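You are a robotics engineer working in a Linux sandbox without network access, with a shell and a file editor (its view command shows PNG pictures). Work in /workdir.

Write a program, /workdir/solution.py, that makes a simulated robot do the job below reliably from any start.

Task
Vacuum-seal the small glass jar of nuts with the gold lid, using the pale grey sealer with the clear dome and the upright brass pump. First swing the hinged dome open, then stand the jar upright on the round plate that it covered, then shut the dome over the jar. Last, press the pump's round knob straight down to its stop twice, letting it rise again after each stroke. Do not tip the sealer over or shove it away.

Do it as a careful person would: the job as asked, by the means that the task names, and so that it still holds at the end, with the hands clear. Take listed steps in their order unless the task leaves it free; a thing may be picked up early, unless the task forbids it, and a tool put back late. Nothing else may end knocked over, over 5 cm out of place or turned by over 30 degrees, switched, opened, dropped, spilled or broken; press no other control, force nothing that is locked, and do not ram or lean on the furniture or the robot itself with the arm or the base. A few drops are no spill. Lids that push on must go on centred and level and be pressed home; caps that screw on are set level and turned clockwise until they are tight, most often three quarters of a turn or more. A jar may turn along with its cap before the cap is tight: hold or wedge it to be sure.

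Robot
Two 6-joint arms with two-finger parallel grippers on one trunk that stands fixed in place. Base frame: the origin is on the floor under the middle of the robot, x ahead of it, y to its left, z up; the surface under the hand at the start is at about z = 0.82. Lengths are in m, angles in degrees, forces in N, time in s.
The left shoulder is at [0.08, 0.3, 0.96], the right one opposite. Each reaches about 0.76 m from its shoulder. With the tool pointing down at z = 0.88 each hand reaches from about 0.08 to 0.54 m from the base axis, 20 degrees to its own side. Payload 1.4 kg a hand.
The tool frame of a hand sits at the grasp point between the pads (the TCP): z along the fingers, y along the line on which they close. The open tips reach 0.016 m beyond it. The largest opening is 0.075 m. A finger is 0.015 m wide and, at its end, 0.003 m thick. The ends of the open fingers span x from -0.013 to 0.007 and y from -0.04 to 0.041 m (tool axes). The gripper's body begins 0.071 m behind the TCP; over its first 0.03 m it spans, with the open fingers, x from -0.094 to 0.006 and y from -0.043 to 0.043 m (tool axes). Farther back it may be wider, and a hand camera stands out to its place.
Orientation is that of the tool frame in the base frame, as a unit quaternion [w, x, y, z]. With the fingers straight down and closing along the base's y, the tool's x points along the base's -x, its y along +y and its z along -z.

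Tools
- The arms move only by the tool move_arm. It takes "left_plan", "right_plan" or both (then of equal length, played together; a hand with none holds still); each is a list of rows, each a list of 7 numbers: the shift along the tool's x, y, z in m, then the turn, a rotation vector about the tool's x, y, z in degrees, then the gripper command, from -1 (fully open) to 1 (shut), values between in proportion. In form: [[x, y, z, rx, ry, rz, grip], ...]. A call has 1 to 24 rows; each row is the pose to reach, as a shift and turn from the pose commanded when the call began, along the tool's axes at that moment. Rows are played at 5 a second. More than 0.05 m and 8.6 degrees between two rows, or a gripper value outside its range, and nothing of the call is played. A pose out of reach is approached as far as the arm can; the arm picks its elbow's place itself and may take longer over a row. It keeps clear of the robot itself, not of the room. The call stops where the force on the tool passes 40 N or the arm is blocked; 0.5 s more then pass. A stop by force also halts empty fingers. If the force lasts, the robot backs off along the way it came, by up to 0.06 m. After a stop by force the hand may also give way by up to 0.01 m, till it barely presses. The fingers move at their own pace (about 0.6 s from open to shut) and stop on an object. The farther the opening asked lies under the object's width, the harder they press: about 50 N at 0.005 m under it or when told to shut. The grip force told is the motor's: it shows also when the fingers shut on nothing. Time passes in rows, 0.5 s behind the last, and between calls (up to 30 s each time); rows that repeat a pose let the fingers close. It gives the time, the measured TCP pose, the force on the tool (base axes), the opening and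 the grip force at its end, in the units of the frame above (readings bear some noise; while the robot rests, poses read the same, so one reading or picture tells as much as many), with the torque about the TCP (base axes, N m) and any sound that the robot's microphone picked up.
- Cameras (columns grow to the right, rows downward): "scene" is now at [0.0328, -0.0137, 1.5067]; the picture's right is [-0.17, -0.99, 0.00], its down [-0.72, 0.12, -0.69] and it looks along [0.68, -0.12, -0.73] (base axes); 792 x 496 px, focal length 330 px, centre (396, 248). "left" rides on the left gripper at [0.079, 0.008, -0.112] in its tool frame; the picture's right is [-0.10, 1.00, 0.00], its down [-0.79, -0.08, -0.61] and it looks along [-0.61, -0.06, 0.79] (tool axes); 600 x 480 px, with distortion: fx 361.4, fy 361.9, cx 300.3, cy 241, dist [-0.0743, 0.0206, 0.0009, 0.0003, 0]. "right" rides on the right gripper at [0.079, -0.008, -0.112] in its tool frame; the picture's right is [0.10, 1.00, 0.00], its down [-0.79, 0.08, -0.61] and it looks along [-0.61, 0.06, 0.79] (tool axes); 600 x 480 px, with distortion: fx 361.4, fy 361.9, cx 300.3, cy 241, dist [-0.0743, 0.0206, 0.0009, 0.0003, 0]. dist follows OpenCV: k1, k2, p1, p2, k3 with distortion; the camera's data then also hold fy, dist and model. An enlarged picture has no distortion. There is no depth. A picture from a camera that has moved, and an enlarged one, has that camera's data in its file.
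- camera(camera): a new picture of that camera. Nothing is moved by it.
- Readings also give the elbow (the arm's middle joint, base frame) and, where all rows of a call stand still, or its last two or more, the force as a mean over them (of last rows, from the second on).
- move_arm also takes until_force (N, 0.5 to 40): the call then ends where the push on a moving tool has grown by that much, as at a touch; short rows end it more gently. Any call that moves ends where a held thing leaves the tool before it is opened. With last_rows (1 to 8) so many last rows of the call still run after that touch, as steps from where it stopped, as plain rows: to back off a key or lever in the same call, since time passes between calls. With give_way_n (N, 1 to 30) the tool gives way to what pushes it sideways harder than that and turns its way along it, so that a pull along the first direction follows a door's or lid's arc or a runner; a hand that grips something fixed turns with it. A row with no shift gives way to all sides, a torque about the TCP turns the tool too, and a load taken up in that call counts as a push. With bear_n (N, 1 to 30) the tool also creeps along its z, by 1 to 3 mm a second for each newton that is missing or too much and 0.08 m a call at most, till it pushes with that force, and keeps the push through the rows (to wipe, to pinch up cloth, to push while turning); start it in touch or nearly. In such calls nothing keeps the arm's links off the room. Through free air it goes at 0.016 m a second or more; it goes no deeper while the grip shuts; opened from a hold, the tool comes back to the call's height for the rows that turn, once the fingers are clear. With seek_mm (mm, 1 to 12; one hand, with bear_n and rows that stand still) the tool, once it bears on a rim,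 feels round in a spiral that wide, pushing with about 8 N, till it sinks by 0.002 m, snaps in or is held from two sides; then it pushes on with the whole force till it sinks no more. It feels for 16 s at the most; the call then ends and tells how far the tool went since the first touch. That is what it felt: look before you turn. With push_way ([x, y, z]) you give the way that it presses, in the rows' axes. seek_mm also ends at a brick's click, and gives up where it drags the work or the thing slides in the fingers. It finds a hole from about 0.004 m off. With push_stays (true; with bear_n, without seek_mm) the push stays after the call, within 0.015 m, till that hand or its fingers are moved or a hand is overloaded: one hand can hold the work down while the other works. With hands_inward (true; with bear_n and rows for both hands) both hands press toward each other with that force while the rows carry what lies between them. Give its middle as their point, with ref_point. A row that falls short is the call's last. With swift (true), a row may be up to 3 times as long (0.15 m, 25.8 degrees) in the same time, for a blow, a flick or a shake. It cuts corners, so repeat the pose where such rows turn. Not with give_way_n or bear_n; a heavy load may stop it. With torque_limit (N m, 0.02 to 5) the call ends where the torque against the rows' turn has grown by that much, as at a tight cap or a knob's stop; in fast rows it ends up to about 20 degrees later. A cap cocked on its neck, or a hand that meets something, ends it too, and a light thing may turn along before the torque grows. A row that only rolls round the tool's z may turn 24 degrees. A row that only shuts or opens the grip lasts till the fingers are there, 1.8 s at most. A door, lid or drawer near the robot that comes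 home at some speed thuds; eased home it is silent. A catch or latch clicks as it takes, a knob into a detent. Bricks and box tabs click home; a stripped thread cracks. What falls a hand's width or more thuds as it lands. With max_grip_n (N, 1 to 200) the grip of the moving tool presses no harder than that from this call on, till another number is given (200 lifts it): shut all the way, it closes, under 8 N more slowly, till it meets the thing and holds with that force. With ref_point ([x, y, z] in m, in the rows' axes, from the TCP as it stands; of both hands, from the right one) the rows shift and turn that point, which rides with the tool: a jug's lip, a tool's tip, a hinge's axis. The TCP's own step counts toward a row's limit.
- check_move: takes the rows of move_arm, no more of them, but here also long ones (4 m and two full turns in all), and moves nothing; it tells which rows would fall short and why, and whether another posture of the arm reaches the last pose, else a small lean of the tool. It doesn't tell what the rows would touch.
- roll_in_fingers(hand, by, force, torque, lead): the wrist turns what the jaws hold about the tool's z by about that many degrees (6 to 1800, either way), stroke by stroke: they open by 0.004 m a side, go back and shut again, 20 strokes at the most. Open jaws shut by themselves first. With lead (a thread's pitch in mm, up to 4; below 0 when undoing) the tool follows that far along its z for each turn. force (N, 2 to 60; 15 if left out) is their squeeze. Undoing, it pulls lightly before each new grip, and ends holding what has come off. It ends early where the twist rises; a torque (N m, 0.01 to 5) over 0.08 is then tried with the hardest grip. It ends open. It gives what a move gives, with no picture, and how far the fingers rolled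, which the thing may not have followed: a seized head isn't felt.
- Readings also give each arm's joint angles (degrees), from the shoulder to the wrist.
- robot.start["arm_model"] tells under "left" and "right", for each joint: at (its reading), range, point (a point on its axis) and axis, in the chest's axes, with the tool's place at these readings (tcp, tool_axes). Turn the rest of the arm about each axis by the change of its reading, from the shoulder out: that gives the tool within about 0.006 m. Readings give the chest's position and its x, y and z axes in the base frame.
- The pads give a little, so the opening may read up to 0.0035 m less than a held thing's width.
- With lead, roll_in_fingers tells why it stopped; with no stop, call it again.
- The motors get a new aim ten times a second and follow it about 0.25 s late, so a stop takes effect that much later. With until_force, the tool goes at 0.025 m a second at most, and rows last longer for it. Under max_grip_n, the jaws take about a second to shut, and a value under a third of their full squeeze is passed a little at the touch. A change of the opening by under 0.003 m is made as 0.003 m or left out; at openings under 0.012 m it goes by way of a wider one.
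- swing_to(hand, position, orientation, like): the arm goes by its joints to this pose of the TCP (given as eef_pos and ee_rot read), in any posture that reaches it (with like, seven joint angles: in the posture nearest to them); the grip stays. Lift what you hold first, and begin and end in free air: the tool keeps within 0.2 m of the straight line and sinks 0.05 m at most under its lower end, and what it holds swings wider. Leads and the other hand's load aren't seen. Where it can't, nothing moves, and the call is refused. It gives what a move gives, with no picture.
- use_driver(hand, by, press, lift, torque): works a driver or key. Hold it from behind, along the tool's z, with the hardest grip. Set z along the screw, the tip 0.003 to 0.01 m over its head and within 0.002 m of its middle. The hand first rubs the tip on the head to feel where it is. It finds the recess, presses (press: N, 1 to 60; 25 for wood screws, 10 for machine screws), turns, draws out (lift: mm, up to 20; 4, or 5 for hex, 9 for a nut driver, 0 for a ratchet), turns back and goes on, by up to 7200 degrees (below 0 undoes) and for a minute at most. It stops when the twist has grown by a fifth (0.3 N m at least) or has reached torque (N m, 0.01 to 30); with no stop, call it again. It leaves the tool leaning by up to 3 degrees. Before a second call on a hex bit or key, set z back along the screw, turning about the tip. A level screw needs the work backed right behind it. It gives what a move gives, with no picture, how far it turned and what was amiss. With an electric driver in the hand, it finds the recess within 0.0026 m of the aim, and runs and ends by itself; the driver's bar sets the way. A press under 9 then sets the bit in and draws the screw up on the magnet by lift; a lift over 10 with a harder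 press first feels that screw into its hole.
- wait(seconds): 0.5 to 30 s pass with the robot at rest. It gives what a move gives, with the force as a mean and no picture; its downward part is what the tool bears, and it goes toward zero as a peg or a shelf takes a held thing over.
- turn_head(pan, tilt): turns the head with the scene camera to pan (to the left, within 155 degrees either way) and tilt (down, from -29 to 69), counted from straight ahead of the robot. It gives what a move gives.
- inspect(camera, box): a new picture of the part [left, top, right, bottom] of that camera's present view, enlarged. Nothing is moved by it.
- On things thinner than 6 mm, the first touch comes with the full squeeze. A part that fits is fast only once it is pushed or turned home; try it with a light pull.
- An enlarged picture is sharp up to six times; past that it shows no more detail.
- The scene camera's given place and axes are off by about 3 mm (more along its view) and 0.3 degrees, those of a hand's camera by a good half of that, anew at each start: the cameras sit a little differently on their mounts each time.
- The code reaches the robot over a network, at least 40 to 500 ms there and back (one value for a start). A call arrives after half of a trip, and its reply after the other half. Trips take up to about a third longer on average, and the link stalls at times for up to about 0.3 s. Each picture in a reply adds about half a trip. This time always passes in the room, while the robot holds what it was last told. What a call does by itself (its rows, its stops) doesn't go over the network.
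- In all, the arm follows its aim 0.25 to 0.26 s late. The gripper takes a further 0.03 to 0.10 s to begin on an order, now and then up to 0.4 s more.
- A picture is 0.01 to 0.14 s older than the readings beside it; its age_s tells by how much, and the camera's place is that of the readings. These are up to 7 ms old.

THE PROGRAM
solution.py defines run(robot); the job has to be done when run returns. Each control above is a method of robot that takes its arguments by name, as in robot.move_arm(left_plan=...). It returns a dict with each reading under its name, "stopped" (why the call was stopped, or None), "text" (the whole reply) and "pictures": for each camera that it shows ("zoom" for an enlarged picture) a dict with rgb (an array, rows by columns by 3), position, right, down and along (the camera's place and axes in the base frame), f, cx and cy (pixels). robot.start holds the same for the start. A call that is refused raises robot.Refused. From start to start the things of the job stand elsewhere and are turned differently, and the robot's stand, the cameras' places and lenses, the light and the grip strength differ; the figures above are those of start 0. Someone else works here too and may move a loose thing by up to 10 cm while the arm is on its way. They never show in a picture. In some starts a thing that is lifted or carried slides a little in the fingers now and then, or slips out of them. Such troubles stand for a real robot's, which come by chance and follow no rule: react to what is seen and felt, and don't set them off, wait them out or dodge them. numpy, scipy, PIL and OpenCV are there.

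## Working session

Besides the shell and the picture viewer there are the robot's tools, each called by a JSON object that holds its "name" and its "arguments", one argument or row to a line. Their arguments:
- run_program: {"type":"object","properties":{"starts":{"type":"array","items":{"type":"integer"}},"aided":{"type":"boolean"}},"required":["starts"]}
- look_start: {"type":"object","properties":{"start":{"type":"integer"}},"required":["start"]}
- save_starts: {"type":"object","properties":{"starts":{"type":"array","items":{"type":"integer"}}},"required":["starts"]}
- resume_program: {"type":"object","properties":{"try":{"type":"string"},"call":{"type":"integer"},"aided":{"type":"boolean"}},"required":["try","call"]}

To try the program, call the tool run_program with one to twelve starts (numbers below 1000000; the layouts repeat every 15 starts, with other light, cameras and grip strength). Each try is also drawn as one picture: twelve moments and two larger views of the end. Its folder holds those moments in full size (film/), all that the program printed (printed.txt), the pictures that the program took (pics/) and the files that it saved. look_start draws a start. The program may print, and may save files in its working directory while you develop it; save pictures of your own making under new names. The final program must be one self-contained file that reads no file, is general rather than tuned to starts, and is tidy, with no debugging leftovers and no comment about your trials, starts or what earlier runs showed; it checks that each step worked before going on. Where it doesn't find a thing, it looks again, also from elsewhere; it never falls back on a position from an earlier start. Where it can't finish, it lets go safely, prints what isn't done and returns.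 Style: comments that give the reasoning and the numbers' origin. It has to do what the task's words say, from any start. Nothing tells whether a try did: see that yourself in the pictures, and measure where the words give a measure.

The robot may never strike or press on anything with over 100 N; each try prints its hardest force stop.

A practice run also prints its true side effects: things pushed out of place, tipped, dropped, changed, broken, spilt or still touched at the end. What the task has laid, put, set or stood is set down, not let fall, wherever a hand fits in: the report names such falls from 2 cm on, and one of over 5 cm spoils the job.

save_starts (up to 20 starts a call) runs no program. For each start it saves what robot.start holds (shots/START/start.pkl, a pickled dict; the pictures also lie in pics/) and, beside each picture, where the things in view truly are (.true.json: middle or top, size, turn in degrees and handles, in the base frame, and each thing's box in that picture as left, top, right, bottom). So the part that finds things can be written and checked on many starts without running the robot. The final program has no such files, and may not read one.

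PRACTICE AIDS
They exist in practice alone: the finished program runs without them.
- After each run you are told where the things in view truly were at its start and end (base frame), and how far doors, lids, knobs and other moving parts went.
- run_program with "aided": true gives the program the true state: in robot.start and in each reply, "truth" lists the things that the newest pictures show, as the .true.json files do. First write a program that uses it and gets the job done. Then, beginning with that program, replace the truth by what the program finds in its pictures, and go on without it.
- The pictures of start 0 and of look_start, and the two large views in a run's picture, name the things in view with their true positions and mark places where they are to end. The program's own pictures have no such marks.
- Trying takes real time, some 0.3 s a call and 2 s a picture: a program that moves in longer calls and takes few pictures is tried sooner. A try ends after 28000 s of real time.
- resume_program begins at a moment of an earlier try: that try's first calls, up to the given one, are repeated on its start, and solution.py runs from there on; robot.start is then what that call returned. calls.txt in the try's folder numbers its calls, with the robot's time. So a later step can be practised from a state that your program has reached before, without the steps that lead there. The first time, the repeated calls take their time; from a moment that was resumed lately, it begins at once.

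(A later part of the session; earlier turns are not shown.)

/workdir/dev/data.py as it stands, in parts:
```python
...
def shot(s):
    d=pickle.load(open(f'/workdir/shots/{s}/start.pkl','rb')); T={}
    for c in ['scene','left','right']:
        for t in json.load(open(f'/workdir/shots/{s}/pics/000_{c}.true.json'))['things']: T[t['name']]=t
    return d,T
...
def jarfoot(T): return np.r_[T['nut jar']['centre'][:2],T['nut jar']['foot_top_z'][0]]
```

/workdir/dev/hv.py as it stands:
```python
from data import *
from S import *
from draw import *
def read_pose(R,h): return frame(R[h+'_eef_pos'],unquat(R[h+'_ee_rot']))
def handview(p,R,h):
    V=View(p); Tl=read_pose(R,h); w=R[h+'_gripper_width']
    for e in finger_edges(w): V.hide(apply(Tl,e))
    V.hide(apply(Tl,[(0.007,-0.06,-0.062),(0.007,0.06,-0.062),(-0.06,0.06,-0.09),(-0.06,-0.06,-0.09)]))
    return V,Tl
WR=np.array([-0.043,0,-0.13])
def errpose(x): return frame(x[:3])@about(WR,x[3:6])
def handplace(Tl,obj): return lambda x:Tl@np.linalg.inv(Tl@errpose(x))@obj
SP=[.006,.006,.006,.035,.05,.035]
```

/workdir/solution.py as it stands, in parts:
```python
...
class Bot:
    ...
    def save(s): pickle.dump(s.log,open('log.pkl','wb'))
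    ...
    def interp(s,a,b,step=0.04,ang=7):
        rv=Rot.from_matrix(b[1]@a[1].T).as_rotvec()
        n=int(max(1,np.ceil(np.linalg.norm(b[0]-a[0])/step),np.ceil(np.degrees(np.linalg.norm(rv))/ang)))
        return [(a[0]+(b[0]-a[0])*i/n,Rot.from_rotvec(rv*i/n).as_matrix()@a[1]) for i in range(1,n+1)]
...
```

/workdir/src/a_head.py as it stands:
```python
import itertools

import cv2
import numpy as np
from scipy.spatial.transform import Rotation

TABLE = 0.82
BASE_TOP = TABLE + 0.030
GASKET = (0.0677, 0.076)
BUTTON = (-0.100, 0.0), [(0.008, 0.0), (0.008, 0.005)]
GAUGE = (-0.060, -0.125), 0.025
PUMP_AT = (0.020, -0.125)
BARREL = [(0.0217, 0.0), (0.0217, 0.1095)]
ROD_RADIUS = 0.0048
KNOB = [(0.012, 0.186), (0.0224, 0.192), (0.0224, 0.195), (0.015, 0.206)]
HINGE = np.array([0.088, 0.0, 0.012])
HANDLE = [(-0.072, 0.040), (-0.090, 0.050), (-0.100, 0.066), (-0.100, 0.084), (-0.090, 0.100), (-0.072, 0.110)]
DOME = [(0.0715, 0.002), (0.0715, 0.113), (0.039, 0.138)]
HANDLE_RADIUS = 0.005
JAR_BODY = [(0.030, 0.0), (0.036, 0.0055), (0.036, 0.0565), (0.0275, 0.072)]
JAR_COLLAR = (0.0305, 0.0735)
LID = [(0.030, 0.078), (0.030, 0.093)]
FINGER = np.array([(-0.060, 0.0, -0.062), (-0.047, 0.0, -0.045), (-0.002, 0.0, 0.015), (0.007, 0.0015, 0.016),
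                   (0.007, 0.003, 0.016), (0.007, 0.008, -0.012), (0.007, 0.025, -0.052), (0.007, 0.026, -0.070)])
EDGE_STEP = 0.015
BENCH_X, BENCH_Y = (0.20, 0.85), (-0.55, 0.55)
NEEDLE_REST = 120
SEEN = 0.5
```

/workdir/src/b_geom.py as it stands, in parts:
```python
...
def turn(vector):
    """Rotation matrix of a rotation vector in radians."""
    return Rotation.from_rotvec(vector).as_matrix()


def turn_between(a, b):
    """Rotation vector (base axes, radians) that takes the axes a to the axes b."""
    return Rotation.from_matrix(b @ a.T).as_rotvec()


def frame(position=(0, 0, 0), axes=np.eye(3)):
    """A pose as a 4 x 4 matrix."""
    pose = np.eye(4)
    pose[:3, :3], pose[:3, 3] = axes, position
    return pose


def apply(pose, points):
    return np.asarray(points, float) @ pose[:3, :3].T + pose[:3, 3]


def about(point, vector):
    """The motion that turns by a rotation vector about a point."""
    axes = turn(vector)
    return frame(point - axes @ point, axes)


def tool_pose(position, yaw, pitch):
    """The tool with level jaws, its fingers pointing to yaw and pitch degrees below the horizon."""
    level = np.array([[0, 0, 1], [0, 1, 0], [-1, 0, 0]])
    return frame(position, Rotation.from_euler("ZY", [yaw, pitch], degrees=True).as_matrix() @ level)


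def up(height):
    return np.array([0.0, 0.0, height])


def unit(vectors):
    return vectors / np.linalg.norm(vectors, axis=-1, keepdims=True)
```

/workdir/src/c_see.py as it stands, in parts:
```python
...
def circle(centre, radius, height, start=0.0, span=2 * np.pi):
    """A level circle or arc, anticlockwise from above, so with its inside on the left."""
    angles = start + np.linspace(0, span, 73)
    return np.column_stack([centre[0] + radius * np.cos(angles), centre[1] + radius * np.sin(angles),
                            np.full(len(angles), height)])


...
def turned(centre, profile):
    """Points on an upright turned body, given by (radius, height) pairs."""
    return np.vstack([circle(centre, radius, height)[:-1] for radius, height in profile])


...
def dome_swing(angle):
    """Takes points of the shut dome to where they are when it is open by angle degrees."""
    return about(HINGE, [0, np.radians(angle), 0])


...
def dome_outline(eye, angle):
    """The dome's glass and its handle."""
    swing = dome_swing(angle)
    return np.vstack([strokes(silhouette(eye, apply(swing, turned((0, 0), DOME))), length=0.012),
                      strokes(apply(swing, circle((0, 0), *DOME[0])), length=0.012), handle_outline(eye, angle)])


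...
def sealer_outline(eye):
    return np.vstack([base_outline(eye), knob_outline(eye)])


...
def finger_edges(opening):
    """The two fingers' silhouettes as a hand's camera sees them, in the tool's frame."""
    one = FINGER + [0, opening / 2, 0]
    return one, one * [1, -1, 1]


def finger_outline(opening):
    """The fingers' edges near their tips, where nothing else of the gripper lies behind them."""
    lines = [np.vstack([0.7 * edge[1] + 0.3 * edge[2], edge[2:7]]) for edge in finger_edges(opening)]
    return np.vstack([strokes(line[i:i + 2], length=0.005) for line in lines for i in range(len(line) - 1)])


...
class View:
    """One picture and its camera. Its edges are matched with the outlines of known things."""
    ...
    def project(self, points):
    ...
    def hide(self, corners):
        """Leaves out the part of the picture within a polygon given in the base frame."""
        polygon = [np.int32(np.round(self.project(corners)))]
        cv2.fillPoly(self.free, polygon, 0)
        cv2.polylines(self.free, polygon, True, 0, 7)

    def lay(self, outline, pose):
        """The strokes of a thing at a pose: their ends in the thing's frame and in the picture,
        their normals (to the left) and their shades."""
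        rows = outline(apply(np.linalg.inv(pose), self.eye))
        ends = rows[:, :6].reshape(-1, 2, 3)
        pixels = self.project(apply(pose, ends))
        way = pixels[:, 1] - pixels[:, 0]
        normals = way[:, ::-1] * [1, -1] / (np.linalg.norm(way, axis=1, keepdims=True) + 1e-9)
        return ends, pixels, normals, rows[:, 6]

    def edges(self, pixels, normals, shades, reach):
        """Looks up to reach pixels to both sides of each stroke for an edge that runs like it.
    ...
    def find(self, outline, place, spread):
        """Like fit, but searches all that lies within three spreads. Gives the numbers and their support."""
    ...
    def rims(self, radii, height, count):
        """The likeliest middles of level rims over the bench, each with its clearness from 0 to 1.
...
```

```bash
cd /workdir; cat > src/d_arm.py <<'E'


# ---------------------------------------------------------------- the arms

class Trouble(Exception):
    """One try at a step went wrong. The hand withdraws and the bench is looked over anew."""


def hand_error(x):
    """A shift and a turn about the wrist: what small errors of the joints make of the tool's pose."""
    return frame(x[:3]) @ about(WRIST, x[3:])


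class Arm:
    """Takes the tool to true poses. Two things stand in the way of that: the readings are off
    (error, found with the hand's camera) and the soft joints stop short of their aim (trim,
    found from the readings)."""

    def __init__(self, robot, side):
        self.robot, self.side = robot, side
        start, model = robot.start, robot.start["arm_model"][side]
        chest = frame(start["chest position"], np.transpose(start["chest axes"]))
        real = np.ptp(model["range"], axis=1) > 0
        self.zero, self.limits = np.radians(model["at"])[real], np.radians(model["range"])[real]
        self.points = apply(chest, model["point"])[real]
        self.axes = unit(np.array(model["axis"])[real] @ chest[:3, :3].T)
        self.tool = chest @ frame(model["tcp"], Rotation.from_matrix(np.transpose(model["tool_axes"])).as_matrix())
        self.note(start)
        self.aim, self.grip = self.read, OPEN
        self.error, self.trim = np.eye(4), np.zeros(6)
        # The camera sits a little differently at each start; its view of the fingers tells how.
        view = View(start["pictures"][side])
        x, support = view.find(lambda eye: finger_outline(self.width), lambda x: self.read @ frame(x), [0.0015] * 3)
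        self.mount = inverse(self.read @ frame(x * (support > SEEN))) @ view.pose

    def note(self, reply):
        w, x, y, z = reply[self.side + "_ee_rot"]
        self.read = frame(reply[self.side + "_eef_pos"], Rotation.from_quat([x, y, z, w]).as_matrix())
        self.width = reply[self.side + "_gripper_width"]

    @property
    def pose(self):
        return self.read @ self.error

    def bearing(self, point):
        """The direction of a point from the arm's upright first axis, in degrees."""
        way = point - self.points[0]
        return np.degrees(np.arctan2(way[1], way[0]))

    def forward(self, joints):
        """The tool's pose at these joint angles, and its shift and turn for a turn of each joint."""
        pose, points, axes = np.eye(4), [], []
        for point, axis, angle in zip(self.points, self.axes, joints - self.zero):
            points.append(apply(pose, point))
            axes.append(pose[:3, :3] @ axis)
            pose = pose @ about(point, axis * angle)
        pose = pose @ self.tool
        return pose, np.vstack([np.cross(axes, pose[:3, 3] - points).T, np.transpose(axes)])

    def solve(self, goal):
        """The joint angles for a true pose; None if it is out of reach."""
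        goal = goal @ inverse(self.error)
        weights = np.repeat([1.0, 0.2], 3)  # a radian counts like the hand's length
        joints = self.zero
        for _ in range(40):
            pose, slopes = self.forward(joints)
            miss = weights * np.r_[goal[:3, 3] - pose[:3, 3], turn_between(pose[:3, :3], goal[:3, :3])]
            if np.linalg.norm(miss) < 2e-5:
                return joints
            slopes = weights[:, None] * slopes
            change = slopes.T @ np.linalg.solve(slopes @ slopes.T + 2e-5 * np.eye(6), miss)
            joints = np.clip(joints + change * min(1, 0.3 / abs(change).max()), *self.limits.T)
        return None

    def joints(self, goal):
        joints = self.solve(goal)
        if joints is None:
            raise Trouble(f"the {self.side} hand can't reach {goal[:3, 3].round(3)}")
        return joints

    def reaches(self, goal, spare=0.02):
        """Whether a pose is in reach with some spare for the corrections that are still to come."""
        outward = unit((goal[:3, 3] - self.points[0]) * [1, 1, 0])
        return self.solve(frame(spare * outward) @ goal) is not None and self.solve(goal) is not None

    def aim_for(self, goal, force=NO_FORCE):
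        """The command that holds the tool at goal while it exerts a force. Each joint is a spring,
        so each is aimed past its place by its torque over its stiffness."""
        joints = self.joints(goal)
        torques = np.asarray(force) @ self.forward(joints)[1][:3]
        return self.forward(joints + self.trim + torques / STIFFNESS)[0]

    def play(self, aims, step=BRISK, **options):
        """Commands straight lines through the aims, step metres a row."""
        path = [self.aim]
        for aim in aims:
            path += line_between(path[-1], aim, step)
        for first in range(1, len(path), 24):
            part = path[first:first + 24]
            moves = inverse(self.aim) @ np.array(part)
            rows = np.column_stack([moves[:, :3, 3], Rotation.from_matrix(moves[:, :3, :3]).as_rotvec(degrees=True),
                                    np.full(len(moves), self.grip)])
            reply = self.robot.move_arm(**{self.side + "_plan": rows.tolist()}, **options)
            self.note(reply)
            # After a stop, the next rows count from where the tool is.
            self.aim = self.read if reply["stopped"] else part[-1]
            if reply["stopped"]:
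                raise Trouble(reply["stopped"])

    def move(self, *goals, step=BRISK, force=NO_FORCE):
        """Goes through the goals. The last comes twice, so that the arm is at rest when it is read."""
        aims = [self.aim_for(goal, force) for goal in goals]
        self.play(aims + aims[-1:], step)

    def reach(self, *goals, within=0.002, step=BRISK, force=NO_FORCE):
        """Goes through the goals and trims the joints till the tool is at the last one, to within
        so much along each of its axes."""
        goal = goals[-1]
        self.move(*goals, step=step, force=force)
        for _ in range(8):
            if np.all(abs(apply(inverse(goal), self.pose[:3, 3])) < within):
                break
            self.trim = np.clip(self.trim + self.joints(goal) - self.joints(self.pose), -MOST_TRIM, MOST_TRIM)
            self.move(goal, force=force)
        if distance(self.pose, goal) > 0.012:
            raise Trouble(f"something keeps the {self.side} hand from its place")

    def set_grip(self, grip, force=None):
        """Opens or shuts the fingers in place; force limits their squeeze."""
        self.grip = grip
        self.play([self.aim] * 3, **({"max_grip_n": force} if force else {}))

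    def view(self):
        """A new picture from the hand, less what its own fingers and body cover."""
        view = View(self.robot.camera(camera=self.side)["pictures"][self.side])
        for corners in (*finger_edges(self.width), PALM):
            view.hide(apply(view.pose @ inverse(self.mount), corners))
        return view

    def look(self, name, outline, pose, doubt=SLIGHT_DOUBT):
        """Finds the error of the readings from a thing whose pose the head camera gave. Whatever
        is wrong with that pose goes into the error too, so the hand meets the thing all the same."""
        view = self.view()
        x, support = view.find(outline, lambda x: view.pose @ inverse(self.pose @ hand_error(x) @ self.mount) @ pose, doubt)
        if support < SEEN:
            raise Trouble(f"the {self.side} hand doesn't see the {name} where it was")
        self.error = self.error @ hand_error(x)

    def gate(self, pose):
        """The place in the free lane over the bench's front edge from which a pose is approached."""
        way = pose[:3, 3] - self.points[0]
        place = self.points[0] + way * min(1, (LANE_X - self.points[0][0]) / way[0])
        return tool_pose([*place[:2], max(LANE_Z, pose[2, 3])], self.bearing(place), 50)

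    def travel(self, goal, **options):
        self.reach(self.gate(goal), goal, **options)

    def park(self, *first, aside=0.0):
        """Takes the hand by way of the lane to where it hides nothing from the head camera."""
        shoulder = self.points[0][1]
        rest = tool_pose([PARK_X, shoulder + np.sign(shoulder) * aside, LANE_Z], 0, 60)
        self.error, self.trim = self.error, np.zeros(6)
        self.move(*first, rest)
E
python3 - <<'E'
s=open('/workdir/src/b_geom.py').read()
s=s.replace('''    return Rotation.from_rotvec(vector).as_matrix()''','''    return cv2.Rodrigues(np.array(vector, float))[0]''')
s+='''

def distance(a, b):
    return np.linalg.norm(a[:3, 3] - b[:3, 3])


def heading(pose):
    """Where a thing's x axis or a tool's fingers point, in degrees: both have their y axis level."""
    return np.degrees(np.arctan2(-pose[0, 1], pose[1, 1]))


def standing(position, yaw):
    return frame(position, turn(up(np.radians(yaw))))


def short_of(pose, back, above):
    """A tool's pose drawn back on the level, and raised."""
    return frame(turn(up(np.radians(heading(pose)))) @ [-back, 0, above]) @ pose


def line_between(start, end, step):
    """Even steps up to end. A turn of 8.6 degrees counts like 0.05 m, as in the limits of a row."""
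    shift, swing = end[:3, 3] - start[:3, 3], turn_between(start[:3, :3], end[:3, :3])
    length = max(np.linalg.norm(shift), np.degrees(np.linalg.norm(swing)) * 0.05 / 8.6)
    count = max(1, int(np.ceil(length / step)))
    return [frame(start[:3, 3] + shift * share, turn(swing * share) @ start[:3, :3])
            for share in np.arange(1, count + 1) / count]
'''
open('/workdir/src/b_geom.py','w').write(s)
s=open('/workdir/src/c_see.py').read().replace('np.linalg.inv(','inverse(')
open('/workdir/src/c_see.py','w').write(s)
s=open('/workdir/src/a_head.py').read()
s=s.replace("import numpy as np\n","import numpy as np\nfrom numpy.linalg import inv as inverse\n")
s+='''WRIST = np.array([-0.043, 0.0, -0.13])
PALM = [(0.007, -0.06, -0.062), (0.007, 0.06, -0.062), (-0.06, 0.06, -0.09), (-0.06, -0.06, -0.09)]
OPEN, SHUT = -1.0, 1.0
NO_FORCE = (0.0, 0.0, 0.0)
STIFFNESS = np.array([80.0, 80.0, 80.0, 10.0, 10.0, 10.0])
BRISK, GENTLE, SLOW = 0.035, 0.015, 0.006
MOST_TRIM = np.radians(3)
FULL_DOUBT = [0.006, 0.006, 0.006, 0.035, 0.05, 0.035]
SLIGHT_DOUBT = [0.003, 0.003, 0.003, 0.015, 0.02, 0.015]
LANE_X, LANE_Z, PARK_X = 0.31, 1.06, 0.28
JAR_SEEN = 0.65
JAR_WEIGHT = 2.5
PUMP_STROKE = 0.065
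BASE_BOX = (-0.115, -0.170, -0.030), (0.095, 0.090, 0.0)
SOLIDS = [(*BASE_BOX, 0.0), ((*BUTTON[0], 0.0), (*BUTTON[0], 0.005), 0.008), ((*PUMP_AT, 0.0), (*PUMP_AT, 0.206), 0.023),
          ((0.06, -0.072, 0.0), (0.25, 0.072, 0.21), 0.0)]
HAND = np.array([(x, side * y, z, radius) for side in (1, -1) for x, y, z, radius in [
    (0.002, 0.038, 0.012, 0.005), (0.002, 0.042, -0.012, 0.005), (0.002, 0.050, -0.032, 0.005), (0.002, 0.059, -0.052, 0.005),
    (0.002, 0.059, -0.070, 0.005), (-0.055, 0.050, -0.066, 0.005), (-0.089, 0.040, -0.076, 0.005), (0.0, 0.040, -0.100, 0.006),
    (0.050, 0.004, -0.125, 0.012), (0.090, 0.002, -0.126, 0.018), (-0.043, 0.0, -0.16, 0.045)]])
HANDLE_GRIP = np.array([-0.099, 0.0, 0.062])
PRESS_POINT = np.array([0.007, 0.0, -0.008])
STROKE_TURN = 32.0
'''
open('/workdir/src/a_head.py','w').write(s)
E
cat > src/e_bench.py <<'E'


# ---------------------------------------------------------------- the bench, as the head camera sees it

class Bench:
    """Where the sealer, the jar and their neighbours stand, and the state of dome and gauge."""

    def __init__(self, robot):
        self.robot = robot
        self.wide = self.sealer = self.angle = self.jar = None
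        self.neighbours = []

    def look(self, pan):
        self.robot.turn_head(pan=pan, tilt=HEAD_TILT)
        self.wide = View(self.robot.camera(camera="scene")["pictures"]["scene"])

    def zoom(self, points):
        """An enlarged picture of the part of the view round these points."""
        pixels = self.wide.project(points)
        middle = (pixels.min(axis=0) + pixels.max(axis=0)) / 2
        half = self.wide.size * np.clip(np.max((np.ptp(pixels, axis=0) + 20) / self.wide.size), 1 / 6, 1) / 2
        middle = np.clip(middle, half, self.wide.size - half)
        box = np.int32(np.r_[middle - half, middle + half]).tolist()
        return View(self.robot.inspect(camera="scene", box=box)["pictures"]["zoom"])

    def find_sealer(self):
        """The black gasket is the one ring of its size; the pump, gauge and button round it give the turn."""
        for middle, _ in self.wide.rims(GASKET, BASE_TOP, 2):
            guess = max((standing(middle, yaw) for yaw in range(0, 360, 3)),
                        key=lambda pose: self.wide.support(sealer_outline, pose))
            parts = np.vstack([sealer_outline(self.wide.eye), dome_outline(self.wide.eye, DOME_STOP)])
            close = self.zoom(apply(guess, parts[:, :3]))

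            def place(x):
                return guess @ standing(x[:3], x[3])

            x, support = close.find(sealer_outline, place, [0.004, 0.004, 0.002, 2.0])
            if support > CLEARLY_SEEN:
                self.sealer = place(x)
                self.angle = max(np.arange(0, DOME_STOP + 0.1, 0.5),
                                 key=lambda angle: close.support(lambda eye: dome_outline(eye, angle), self.sealer, 2))
                return True
        return False

    def find_jar(self):
        """Each rim of the lid's size, at its height over the bench or over the sealer's base, is
        enlarged till one has the whole outline of the jar."""
        guesses = []
        for level in (self.table, self.sealer[2, 3]):
            for middle, clearness in self.wide.rims([LID[1][0]], level + LID[1][1], 6):
                if clearness > 0.3 and self.ground(middle) == level:
                    guesses.append(frame([*middle[:2], level]))
        guesses.sort(key=lambda guess: -self.wide.support(jar_outline, guess))
        for guess in guesses[:5]:
            close = self.zoom(apply(guess, turned((0, 0), JAR_BODY + LID)))
            x, support = close.find(jar_outline, lambda x: frame(x) @ guess, [0.004, 0.004, 0.001])
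            if support > CLEARLY_SEEN:
                self.jar = frame(x) @ guess
                self.find_neighbours()
                return True
        return False

    def find_neighbours(self):
        """Other round things of about the jar's height, which the hand has to pass."""
        self.neighbours = [middle for middle, clearness in self.wide.rims([0.023], self.table + 0.09, 5)
                           if clearness > 0.55 and self.ground(middle) == self.table
                           and np.linalg.norm((middle - self.jar[:3, 3])[:2]) > 0.05]

    def needle(self):
        return self.zoom(apply(self.sealer, circle(*GAUGE, 0))).needle(self.sealer)

    @property
    def table(self):
        return self.sealer[2, 3] + BASE_BOX[0][2]

    def ground(self, point):
        """The height of what lies under a point."""
        local = apply(inverse(self.sealer), point)[:2]
        on_base = np.all(local > BASE_BOX[0][:2]) and np.all(local < BASE_BOX[1][:2])
        return self.sealer[2, 3] if on_base else self.table

    def clearance(self, poses):
        """The least gap between the open hand at these poses and the bench, the sealer with its
        dome open, and the neighbours."""
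        def gap(points, low, high, radius):
            outside = np.maximum(np.maximum(low - points, points - high), 0)
            return np.hypot(np.maximum(np.hypot(outside[:, 0], outside[:, 1]) - radius, 0), outside[:, 2])

        points = np.vstack([apply(pose, HAND[:, :3]) for pose in poses])
        local = apply(inverse(self.sealer), points)
        gaps = [points[:, 2] - self.table] + [gap(local, *solid) for solid in SOLIDS]
        gaps += [gap(points, top - up(0.09), top, 0.028) for top in self.neighbours]
        return np.min(np.min(gaps, axis=0) - np.tile(HAND[:, 3], len(poses)))
E
cat >> src/a_head.py <<'E'
HEAD_TILT = 50
DOME_STOP = 88
CLEARLY_SEEN = 0.65
E
cat > src/f_job.py <<'E'


# ---------------------------------------------------------------- the job

class Job:
    def __init__(self, robot):
        self.arms = [Arm(robot, side) for side in ("right", "left")]
        self.bench = Bench(robot)
        self.strokes, self.needle, self.pump_force = 0, None, PUMP_FORCE

    def rise(self):
        """Both hands go straight up first: things may stand right beside them."""
        for arm in self.arms:
            start = arm.pose
            arm.park(short_of(start, 0.005, 0.06), short_of(start, max(0.02, start[0, 3] - LANE_X), 0.12))

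    def survey(self):
        """Looks the bench over. What isn't found is sought again with the head turned and the hands farther out."""
        for pan, aside in ((0, 0.0), (20, 0.15), (-20, 0.15)):
            if aside:
                for arm in self.arms:
                    arm.park(aside=aside)
            self.bench.look(pan)
            if self.bench.find_sealer() and (self.jar_covered() or self.bench.find_jar()):
                return
        raise Trouble("the sealer or the upright jar with its lid is not to be seen")

    def jar_covered(self):
        return self.bench.jar is not None and self.jar_placed() and self.bench.angle < 30

    def jar_placed(self):
        return distance(self.bench.jar, self.bench.sealer) < 0.015

    def next_step(self):
        if not self.jar_placed():
            return self.open_dome if self.bench.angle < 72 else self.place_jar
        if self.bench.angle > 1.5:
            return self.shut_dome
        self.read_gauge()
        return self.pump if self.strokes < 2 else None

    def nearest_arm(self, point):
        return min(self.arms, key=lambda arm: np.linalg.norm(point - arm.points[0]))

    def take_bearings(self, arm):
        """From here the hand's camera, which looks 38 degrees above the fingers, has the whole sealer in view."""
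        arm.travel(self.bench.sealer @ tool_pose([-0.18, 0, 0.115], 0, 40), within=0.008)
        arm.look("sealer", sealer_outline, self.bench.sealer, FULL_DOUBT)

    def withdraw(self, arm):
        """Opens, backs off along the fingers, rises and parks."""
        if arm.grip == SHUT:
            arm.aim = arm.aim
            arm.set_grip(OPEN)
        arm.grip = OPEN
        here = arm.pose
        if here[0, 3] > LANE_X + 0.01 or here[2, 3] < LANE_Z - 0.02:
            back = here @ frame([0, 0, -0.10])
            arm.move(back, step=GENTLE)
            arm.park(arm.gate(back))
        else:
            arm.park()

    # ------------------------------------------------------------ dome

    def open_dome(self):
        self.swing_dome(True)

    def shut_dome(self):
        self.swing_dome(False)

    def swing_dome(self, opening):
        sealer, angle = self.bench.sealer, self.bench.angle
        arm = self.arm = self.nearest_arm(sealer[:3, 3])

        def at_handle(angle, pitch):
            return sealer @ tool_pose(apply(dome_swing(angle), HANDLE_GRIP), 0, pitch)

        ends = [(angle, pitch) for angle in range(85, 72, -2) for pitch in (20, 16, 12, 9)]
        ends.sort(key=lambda end: -end[0] - 0.3 * end[1])
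        widest, top_pitch = next((end for end in ends if arm.reaches(at_handle(*end), 0.012)), ends[-1])

        def on_arc(angle):
            return at_handle(angle, np.interp(angle, [0, widest], [35, top_pitch]))

        def tangent(angle):
            return unit(on_arc(angle + 1)[:3, 3] - on_arc(angle - 1)[:3, 3])

        def felt_angle():
            now, shut = apply(inverse(sealer), arm.pose[:3, 3]) - HINGE, HANDLE_GRIP - HINGE
            return np.degrees(np.arctan2(now[2], -now[0]) - np.arctan2(shut[2], -shut[0]))

        self.take_bearings(arm)
        grasp = on_arc(angle)
        arm.reach(grasp @ frame([0, 0, -0.12]), grasp @ frame([0, 0, -0.045]), within=0.003)
        arm.look("dome", lambda eye: dome_outline(eye, angle), sealer)
        arm.reach(grasp, step=GENTLE, within=0.003)
        arm.set_grip(SHUT, 20)
        if not 0.005 < arm.width < 0.016:
            raise Trouble("the fingers missed the dome's handle")
        goal, sense = (widest, 1) if opening else (0, -1)
        push = 2.0
        for _ in range(14):
            stop = angle + np.clip(goal - angle, -18, 18)
            arm.play([arm.aim_for(on_arc(a), sense * push * tangent(a)) for a in np.linspace(angle, stop, 7)[[1, 2, 3, 4, 5, 6, 6]]], GENTLE)
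            if arm.width < 0.004:
                raise Trouble("the handle slipped out of the fingers")
            angle = felt_angle()
            if sense * (goal - angle) < 2.5:
                break
            give = (arm.aim_for(on_arc(stop), tangent(stop)) - arm.aim_for(on_arc(stop)))[:3, 3] @ tangent(stop)
            lag = sense * (on_arc(stop) - arm.pose)[:3, 3] @ tangent(stop)
            push = np.clip(push + np.clip(lag / give, -3, 3), 0, 25)
            self.say(stop=stop, angle=angle, push=push, give=give, lag=lag)
        if not opening:
            arm.move(on_arc(0), force=-(push + 3) * tangent(0), step=GENTLE)
        arm.move(arm.pose, step=GENTLE)

    # ------------------------------------------------------------ jar

    def plan_carry(self):
        jar, plate = self.bench.jar[:3, 3], apply(self.bench.sealer, [0.003, 0, 0])
        plans = []
        for arm, pitch, skew in itertools.product(self.arms, (27, 30, 35, 40, 45, 50), (0, 10, -10, 20, -20)):
            height = max(0.040, 0.031 + 0.09 * np.cos(np.radians(pitch)) - 0.126 * np.sin(np.radians(pitch)))
            grasp = short_of(tool_pose(jar, arm.bearing(jar) + skew, pitch), 0.002, height)
            yaws = np.linspace(arm.bearing(plate), heading(self.bench.sealer), 3)
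            rests = [short_of(tool_pose(plate, yaw, pitch), 0.002, height) for yaw in yaws]
            rest = max(rests, key=lambda rest: min(self.bench.clearance([rest]), 0.015))
            room = self.bench.clearance([grasp, short_of(grasp, 0.036, 0.01), short_of(grasp, 0.06, 0.025), rest])
            worth = min(room, 0.015) - 0.0002 * (abs(skew) + abs(pitch - 40)) - 0.002 * (arm is not self.arms[0])
            plans.append((worth, room, arm, grasp, rest))
        for _, room, arm, grasp, rest in sorted(plans, key=lambda plan: -plan[0]):
            if all(arm.reaches(short_of(pose, 0, lift)) for pose, lift in ((grasp, 0.05), (rest, 0.02))):
                self.say(room=room, arm=arm.side, skew=heading(grasp) - arm.bearing(jar), pitch=np.degrees(np.arcsin(-grasp[2, 2])), yaw=heading(rest) - arm.bearing(plate))
                return arm, grasp, rest
        raise Trouble("no hand reaches both the jar and the plate")

    def place_jar(self):
        arm, grasp, rest = self.plan_carry()
        self.arm = arm
        sealer = self.bench.sealer
        jar = standing(self.bench.jar[:3, 3], heading(grasp))
        plate = rest @ inverse(grasp) @ jar
        arm.travel(short_of(grasp, 0.11, 0.09), within=0.008)
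        arm.look("jar", jar_outline, jar, FULL_DOUBT)
        arm.reach(short_of(grasp, 0.06, 0.025), step=GENTLE, within=0.003)
        arm.look("jar", jar_outline, jar)
        for _ in range(3):
            arm.reach(short_of(grasp, 0.036, 0.01), step=GENTLE, within=[0.003, 0.0006, 0.003])
            arm.look("jar", jar_outline, jar)
            if abs(apply(inverse(grasp), arm.pose[:3, 3])[1]) < 0.001:
                break
        arm.reach(grasp, step=SLOW, within=0.003)
        arm.look("jar", jar_outline, jar)
        if distance(arm.pose, grasp) > 0.008:
            raise Trouble("the jar isn't between the fingers")
        held = inverse(arm.pose) @ jar
        arm.set_grip(SHUT, 35)
        if not 0.066 < arm.width < 0.074:
            raise Trouble("the fingers didn't meet the jar's glass")
        held[1, 3] = 0
        weight = up(JAR_WEIGHT)
        lift = sealer[2, 3] + 0.015 - jar[2, 3]
        arm.reach(short_of(jar, 0, lift) @ inverse(held), step=SLOW, force=weight, within=0.004)
        held = self.look_at_held(arm, held)
        arm.reach(short_of(plate, 0.11, 0.015) @ inverse(held), step=GENTLE, force=weight, within=0.004)
        arm.look("sealer", sealer_outline, sealer, FULL_DOUBT)
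        held = self.look_at_held(arm, held)
        arm.reach(short_of(plate, 0, 0.012) @ inverse(held), step=GENTLE, force=weight, within=0.003)
        arm.move(plate @ inverse(held), step=SLOW, force=weight)
        arm.move(plate @ inverse(held), step=SLOW, force=up(-0.7))
        arm.move(arm.pose, step=SLOW)
        arm.set_grip(OPEN)

    def look_at_held(self, arm, held):
        view = arm.view()

        def slid(x):
            return frame(x[:3]) @ about(np.zeros(3), [0, x[3], 0]) @ held

        x, support = view.find(jar_outline, lambda x: view.pose @ inverse(arm.mount) @ slid(x), [0.004, 0.001, 0.004, 0.06])
        return slid(x) if support > SEEN else held

    # ------------------------------------------------------------ pump

    def read_gauge(self):
        needle = self.bench.needle()
        self.say(needle=needle)
        if needle is None:
            raise Trouble("the gauge is not to be seen")
        if self.needle is not None and needle - self.needle > 0.9 * STROKE_TURN * (1 - self.needle / 240):
            self.strokes += 1
        self.needle = needle

    def pump(self):
        sealer = self.bench.sealer
        knob = apply(sealer, (*PUMP_AT, KNOB[-1][1]))
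        arm = self.arm = self.nearest_arm(knob)
        touch = tool_pose(knob, arm.bearing(knob), 8) @ frame(-PRESS_POINT)
        self.take_bearings(arm)
        arm.grip = 0.85
        arm.reach(short_of(arm.pose, 0, 0.08), short_of(touch, 0.10, 0.04), short_of(touch, 0.04, 0.03), within=0.004)
        arm.look("pump", knob_outline, sealer)
        while self.strokes < 2:
            arm.reach(short_of(touch, 0, 0.015), step=GENTLE)
            arm.look("pump", knob_outline, sealer)
            arm.reach(short_of(touch, 0, 0.004), step=SLOW, within=[0.004, 0.0015, 0.002])
            shares = np.linspace(0, 1, 5)
            down = [arm.aim_for(short_of(touch, 0, -depth), up(-force)) for depth, force in
                    [(0, 3.5), (0, 7), *zip(shares[1:] * PUMP_STROKE, 7 + shares[1:] * 10), (PUMP_STROKE, (17 + self.pump_force) / 2), (PUMP_STROKE, self.pump_force)]]
            path = [p for a, b in zip([arm.aim] + down, down) for p in line_between(a, b, 0.002)]
            run = np.cumsum([0] + [max(distance(a, b), np.degrees(np.linalg.norm(turn_between(a[:3, :3], b[:3, :3]))) * 0.05 / 8.6) for a, b in zip(path, path[1:])])
            count = int(np.ceil(run[-1] / 0.046))
            rows = [path[i] for i in np.searchsorted(run, np.arange(1, count + 1) / count * run[-1] - 1e-9)]
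            self.say(count=count, run=run[-1])
            arm.play(rows + rows[-1:] * (25 - 2 * count) + rows[-2::-1] + [arm.aim_for(short_of(touch, 0, 0.02))], 0.0499)
            before = self.strokes
            self.read_gauge()
            if self.strokes == before:
                raise Trouble("the gauge shows less than a full stroke")

    def say(self, **values):
        print("   ", " ".join(f"{k}={np.round(v, 4) if v is not None and not isinstance(v, str) else v}" for k, v in values.items()))


def run(robot):
    job = Job(robot)
    job.rise()
    for _ in range(7):
        job.survey()
        step = job.next_step()
        if step is None:
            print("Done.")
            return
        print(step.__name__)
        try:
            step()
        except Trouble as trouble:
            print("Trouble:", trouble)
        job.withdraw(job.arm)
E
echo "PUMP_FORCE = 25.0" >> src/a_head.py
cat > dev/wrap.py <<'E'


# ================================================================ development logging
import pickle as _pk, time as _time, traceback as _tb, sys as _sys
from PIL import Image as _Im
np.set_printoptions(precision=4, suppress=True, linewidth=200)
class _Proxy:
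    def __init__(s, robot):
        s._r = robot; s.start = robot.start; s.Refused = robot.Refused; s.log = []; s.truth = {}; s.t = 0
        s._note('start', {}, robot.start)
    def _note(s, n, k, r):
        e = {a: b for a, b in r.items() if a != 'pictures'}
        e['pictures'] = {c: {a: b for a, b in p.items() if a != 'rgb'} for c, p in r.get('pictures', {}).items()}
        for t in r.get('truth', []): s.truth[t['name']] = t
        s.t = r.get('time', s.t); s.log.append((n, k, e))
        if n == 'move_arm':
            x = [l for l in r['text'].split('\n') if not l.startswith(('left_', 'right_', 'chest', 'head', 'time', 'left joints', 'right joints', 'stops so'))]
            if x: print(f'  #{len(s.log)-1} note:', x)
    def __getattr__(s, n):
        def f(**k):
            r = getattr(s._r, n)(**k); s._note(n, k, r); return r
        return f
_P = None; _IMS = []
def _overlay(view, outline, pose, text):
    img = (np.clip(view.rgb, 0, 1) * 255).astype(np.uint8)
    ends, px, n, sh = view.lay(outline, pose); off, cl, iv = view.edges(px, n, sh, 1.5)
    for p, c, v in zip(px, cl, iv):
        m = p.mean(0); q = m + (p - m) * 0.6
        cv2.line(img, tuple(np.int32(q[0] * 16)), tuple(np.int32(q[1] * 16)), (0, 255, 0) if c > .5 else (255, 0, 255) if v else (0, 0, 255), 1, cv2.LINE_AA, 4)
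    cv2.putText(img, text, (4, 18), 0, 0.6, (0, 255, 255), 2, cv2.LINE_AA)
    return img
_find = View.find
def _find2(self, outline, place, spread):
    x, s = _find(self, outline, place, spread)
    who = _sys._getframe(1); name = who.f_locals.get('name', who.f_code.co_name); tag = f'#{len(_P.log)-1} {name} {s:.2f}'
    extra = ''
    if len(x) == 6: extra = f'{(x[:3]*1000).round(1)} {np.degrees(x[3:]).round(1)}'
    elif name == 'look_at_held': extra = f'{(x[:3]*1000).round(1)} {np.degrees(x[3]):.1f}'
    elif name == '__init__': extra = f'{(x[:3]*1000).round(1)}'
    else: extra = f'{place(x)[:3,3].round(3)}'
    print(' ', tag, extra)
    if name != '__init__': _Im.fromarray(_overlay(self, outline, place(x), tag)).save(f'fit_{len(_P.log)-1:03d}.jpg', quality=88)
    return x, s
View.find = _find2
_reach = Arm.reach
def _reach2(self, *g, **k):
    n = len(_P.log)
    try: _reach(self, *g, **k)
    finally:
        if VERBOSE: print(f'  #{len(_P.log)-1} reach calls={len(_P.log)-n} miss={(apply(inverse(g[-1]), self.pose[:3,3])*1000).round(1)} rot={np.degrees(turn_between(g[-1][:3,:3], self.pose[:3,:3])).round(1)} trim={np.degrees(self.trim).round(1)} w={self.width}')
Arm.reach = _reach2
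_sg = Arm.set_grip
def _sg2(self, *a, **k):
    _sg(self, *a, **k); print(f'  #{len(_P.log)-1} grip w={self.width} f={_P.log[-1][2][self.side+"_finger_force"]}')
Arm.set_grip = _sg2
_sv = Job.survey
def _sv2(self):
    _sv(self); T = _P.truth; b = self.bench
    print(f'  t={_P.t} angle={b.angle} jar-plate={((b.jar-b.sealer)[:3,3]*1000).round(0)} nb={len(b.neighbours)}', *([f"TRUE angle={T['vacuum bell'].get('now')} jar-plate={((np.array(T['nut jar']['centre'])-T['vacuum bell']['pivot']+[.088,0,-.032])*1000).round(0)}"] if 'nut jar' in T and 'vacuum bell' in T else []))
Job.survey = _sv2
_run = run
VERBOSE = __VERBOSE__
def run(robot):
    global _P
    _P = _Proxy(robot)
    try: _run(_P)
    except Exception: print(_tb.format_exc())
    finally: _pk.dump(_P.log, open('log.pkl', 'wb'))
E
cat > dev/build.sh <<'E'
#!/bin/bash
# usage: build.sh final | dev [verbose]
cd /workdir
cat src/[a-z]_*.py > solution.py
if [ "$1" = dev ]; then sed "s/__VERBOSE__/${2:-0}/" dev/wrap.py >> solution.py; fi
python3 -m py_compile solution.py && wc -l solution.py
E
chmod +x dev/build.sh; dev/build.sh dev 1
cat > dev/p1.py <<'E'
import sys,time; sys.path.insert(0,'dev')
from hv import *
class R: pass
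for s in range(15):
    d,T=shot(s); r=R(); r.start=d; t=time.time()
    J=Job(r); J.bench.sealer=frame(plate(T)); J.bench.jar=frame(jarfoot(T))
    J.bench.neighbours=[np.array(T['candle mould']['centre'])+up(.045)]
    print(s,end=''); t=time.time(); J.plan_carry(); 
print(time.time()-t)
E
python3 dev/p1.py
```

```text
1007 solution.py
0    room=0.0258 arm=right skew=0.0 pitch=40.0 yaw=-0.0
1    room=0.0258 arm=right skew=0.0 pitch=40.0 yaw=-0.0
2    room=0.0258 arm=right skew=0.0 pitch=40.0 yaw=0.0
3    room=0.0236 arm=right skew=0.0 pitch=45.0 yaw=0.0
4    room=0.0258 arm=right skew=-0.0 pitch=40.0 yaw=0.0
5    room=0.0258 arm=right skew=-0.0 pitch=40.0 yaw=0.0
6    room=0.0258 arm=right skew=0.0 pitch=40.0 yaw=0.0
7    room=0.0258 arm=right skew=0.0 pitch=40.0 yaw=0.0
8    room=0.0195 arm=left skew=0.0 pitch=40.0 yaw=0.0
9    room=0.0258 arm=right skew=0.0 pitch=40.0 yaw=0.0
10    room=0.0258 arm=right skew=0.0 pitch=40.0 yaw=0.0
11    room=0.0195 arm=left skew=0.0 pitch=40.0 yaw=0.0
12    room=0.0156 arm=left skew=0.0 pitch=40.0 yaw=0.0
13    room=0.0247 arm=right skew=0.0 pitch=45.0 yaw=0.0
14    room=0.0258 arm=right skew=0.0 pitch=40.0 yaw=0.0
0.028324604034423828
```

{"name": "run_program", "arguments": {
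  "starts": [0],
  "aided": true
}}

```text
start 0: the program ran to its end; ended at 229 s after 135 calls; force stops 0; side effects: none; picture: runs/010_start0/film.png
truly, at the start (base frame, m): vacuum bell middle [0.582, -0.02, 0.925], turned to -0.0 degrees (shut 0.0, open 88.0); nut jar middle [0.434, 0.225, 0.864], turned -150.0 degrees; vacuum bell plate top [0.586, -0.02, 0.85], turned -90.0 degrees; vacuum pump middle [0.606, -0.145, 1.026], slid to -0.0 (shut 0.0, open 0.065); crown cap middle [0.419, -0.315, 0.823], turned 90.0 degrees; crown cap middle [0.409, -0.27, 0.823], turned 90.0 degrees; crown cap middle [0.418, -0.36, 0.823], turned 90.0 degrees; crown cap middle [0.417, -0.405, 0.823], turned 90.0 degrees; uncapped cider bottle middle [0.53, -0.285, 0.915], turned -90.0 degrees; candle mould middle [0.43, 0.35, 0.865], turned 90.0 degrees; uncapped cider bottle middle [0.53, -0.36, 0.915], turned -90.0 degrees; nut jar lid middle [0.434, 0.225, 0.905], turned -150.0 degrees; beeswax cake middle [0.42, 0.445, 0.831], turned 90.0 degrees; beeswax cake middle [0.42, 0.52, 0.831], turned 90.0 degrees; vent button middle [0.486, -0.02, 0.852], slid to -0.0 (shut 0.0, open 0.003); jar vacuum bell middle [0.576, -0.06, 0.89], turned -90.0 degrees
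truly, at the end (base frame, m): vacuum bell middle [0.582, -0.021, 0.925], turned to -0.0 degrees (shut 0.0, open 88.0); nut jar middle [0.59, -0.02, 0.894], turned -178.0 degrees; vacuum bell plate top [0.587, -0.021, 0.85], turned -91.0 degrees; vacuum pump middle [0.605, -0.146, 1.026], slid to -0.0 (shut 0.0, open 0.065); candle mould middle [0.43, 0.35, 0.865], turned 90.0 degrees; crown cap middle [0.409, -0.27, 0.823], turned 90.0 degrees; crown cap middle [0.419, -0.315, 0.823], turned 90.0 degrees; crown cap middle [0.418, -0.36, 0.823], turned 90.0 degrees; crown cap middle [0.417, -0.405, 0.823], turned 90.0 degrees; beeswax cake middle [0.42, 0.445, 0.831], turned 90.0 degrees; uncapped cider bottle middle [0.53, -0.285, 0.915], turned -90.0 degrees; uncapped cider bottle middle [0.53, -0.36, 0.915], turned -90.0 degrees; beeswax cake middle [0.42, 0.52, 0.831], turned 90.0 degrees; apple pulp cake middle [0.42, -0.57, 0.845], turned 90.0 degrees; wax tap middle [0.637, 0.412, 1.003], turned to 0.0 degrees (shut 0.0, open 90.0); vent button middle [0.487, -0.02, 0.852], slid to -0.0 (shut 0.0, open 0.003)
truly, parts that move: vacuum bell turns from 0 (shut) to 88 (open) degrees: -0 at the start, -0 to 81.8 on the way, -0 at the end; vacuum pump slides from 0 (shut) to 65 (open) mm: -0 at the start, -0 to 4.1 on the way, -0 at the end; vent button slides from 0 (shut) to 3 (open) mm: -0 at the start, -0 to -0 on the way, -0 at the end; press bench crown cap drawer slides from 0 (shut) to 344 (open) mm: 0 at the start, 0 to 0 on the way, 0 at the end; wax tap turns from 0 (shut) to 90 (open) degrees: 0 at the start, 0 to 0 on the way, 0 at the end; press bench candle drawer slides from 0 (shut) to 344 (open) mm: 0 at the start, 0 to 0 on the way, 0 at the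 end; crown capper lever turns from 0 (shut) to 72 (open) degrees: 0 at the start, 0 to 0 on the way, 0 at the end; wax melter dial turns from 0 (shut) to 160 (open) degrees: 0 at the start, 0 to 0 on the way, 0 at the end
 -0.2 -0.1] w=0.075
  #63 grip w=0.0108 f=19.8
    stop=64.0 angle=66.0206 push=4.0836 give=0.0032 lag=0.0066
    stop=48.0206 angle=47.9505 push=4.0445 give=0.0059 lag=-0.0002
    stop=29.9505 angle=27.8316 push=3.2188 give=0.0085 lag=-0.007
    stop=9.8316 angle=7.9705 push=2.5372 give=0.0091 lag=-0.0062
  #69 note: ['heard: thud']
  #71 grip w=0.0744 f=0.1
  #76 find_sealer 0.85 [ 0.587 -0.019  0.846]
  t=135.3 angle=1.0 jar-plate=[1. 1. 1.] nb=3 TRUE angle=-0.0 jar-plate=[3. 1. 0.]
  #77 needle 0.99 [ 0.587 -0.019  0.846]
    needle=-0.0806
pump
  #78 reach calls=1 miss=[ 1.5 -1.7 -2. ] rot=[-0.4  0.5  0.5] trim=[0. 0. 0. 0. 0. 0.] w=0.0744
  #79 sealer 0.88 [-5.5 -2.6  1.1] [ 1.2  0.3 -0.4]
  #80 reach calls=1 miss=[-0.6  0.6 -1.8] rot=[0.1 0.1 0.1] trim=[0. 0. 0. 0. 0. 0.] w=0.011
  #81 pump 0.89 [ 0.2  2.  -3.1] [-0.5  1.4  0.8]
  #83 reach calls=2 miss=[-0.4 -0.6  0.6] rot=[-0.3 -0.1  0.1] trim=[-0.3  0.5 -0.3 -0.7 -0.1 -0.4] w=0.006
  #84 pump 0.87 [-0.2  0.2  0.6] [-0.1 -0.4  0.2]
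  #87 reach calls=3 miss=[ 0.5 -0.7  0.2] rot=[-0.3 -0.1 -0. ] trim=[-0.   0.3  0.8  0.1  0.3  0. ] w=0.006
    count=8 run=0.3547
  #88 note: ['stopped in row 11 (right hand): the arm was blocked (hand on something outside); the commanded pose is now the measured one']
Trouble: stopped in row 11 (right hand): the arm was blocked (hand on something outside); the commanded pose is now the measured one
  #93 find_sealer 0.86 [ 0.587 -0.02   0.846]
  t=162.8 angle=0.0 jar-plate=[1. 2. 0.] nb=3 TRUE angle=-0.0 jar-plate=[3. 2. 0.]
  #94 needle 0.99 [ 0.587 -0.02   0.846]
    needle=41.0945
pump
  #103 reach calls=9 miss=[ 37.  -12.9  -6. ] rot=[-6.  11.3  1.2] trim=[ 1.2 -3.   3.  -3.   3.  -3. ] w=0.0748
Trouble: something keeps the right hand from its place
  #108 find_sealer 0.86 [ 0.587 -0.02   0.846]
  t=185.2 angle=0.0 jar-plate=[1. 2. 0.] nb=3 TRUE angle=-0.0 jar-plate=[3. 2. 0.]
  #109 needle 0.99 [ 0.587 -0.02   0.846]
    needle=41.0189
pump
  #118 reach calls=9 miss=[ 36.  -12.7  -6. ] rot=[-6.  11.1  1. ] trim=[ 1.1 -3.   3.  -3.   3.  -3. ] w=0.0748
Trouble: something keeps the right hand from its place
  #123 find_sealer 0.86 [ 0.587 -0.02   0.846]
  t=207.8 angle=0.0 jar-plate=[1. 2. 0.] nb=3 TRUE angle=-0.0 jar-plate=[3. 2. 0.]
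  #124 needle 0.99 [ 0.587 -0.02   0.846]
    needle=41.0706
pump
  #133 reach calls=9 miss=[ 36.6 -12.3  -6.6] rot=[-6.  11.4  1.2] trim=[ 1.1 -3.   3.  -3.   3.  -3. ] w=0.0748
Trouble: something keeps the right hand from its place
```

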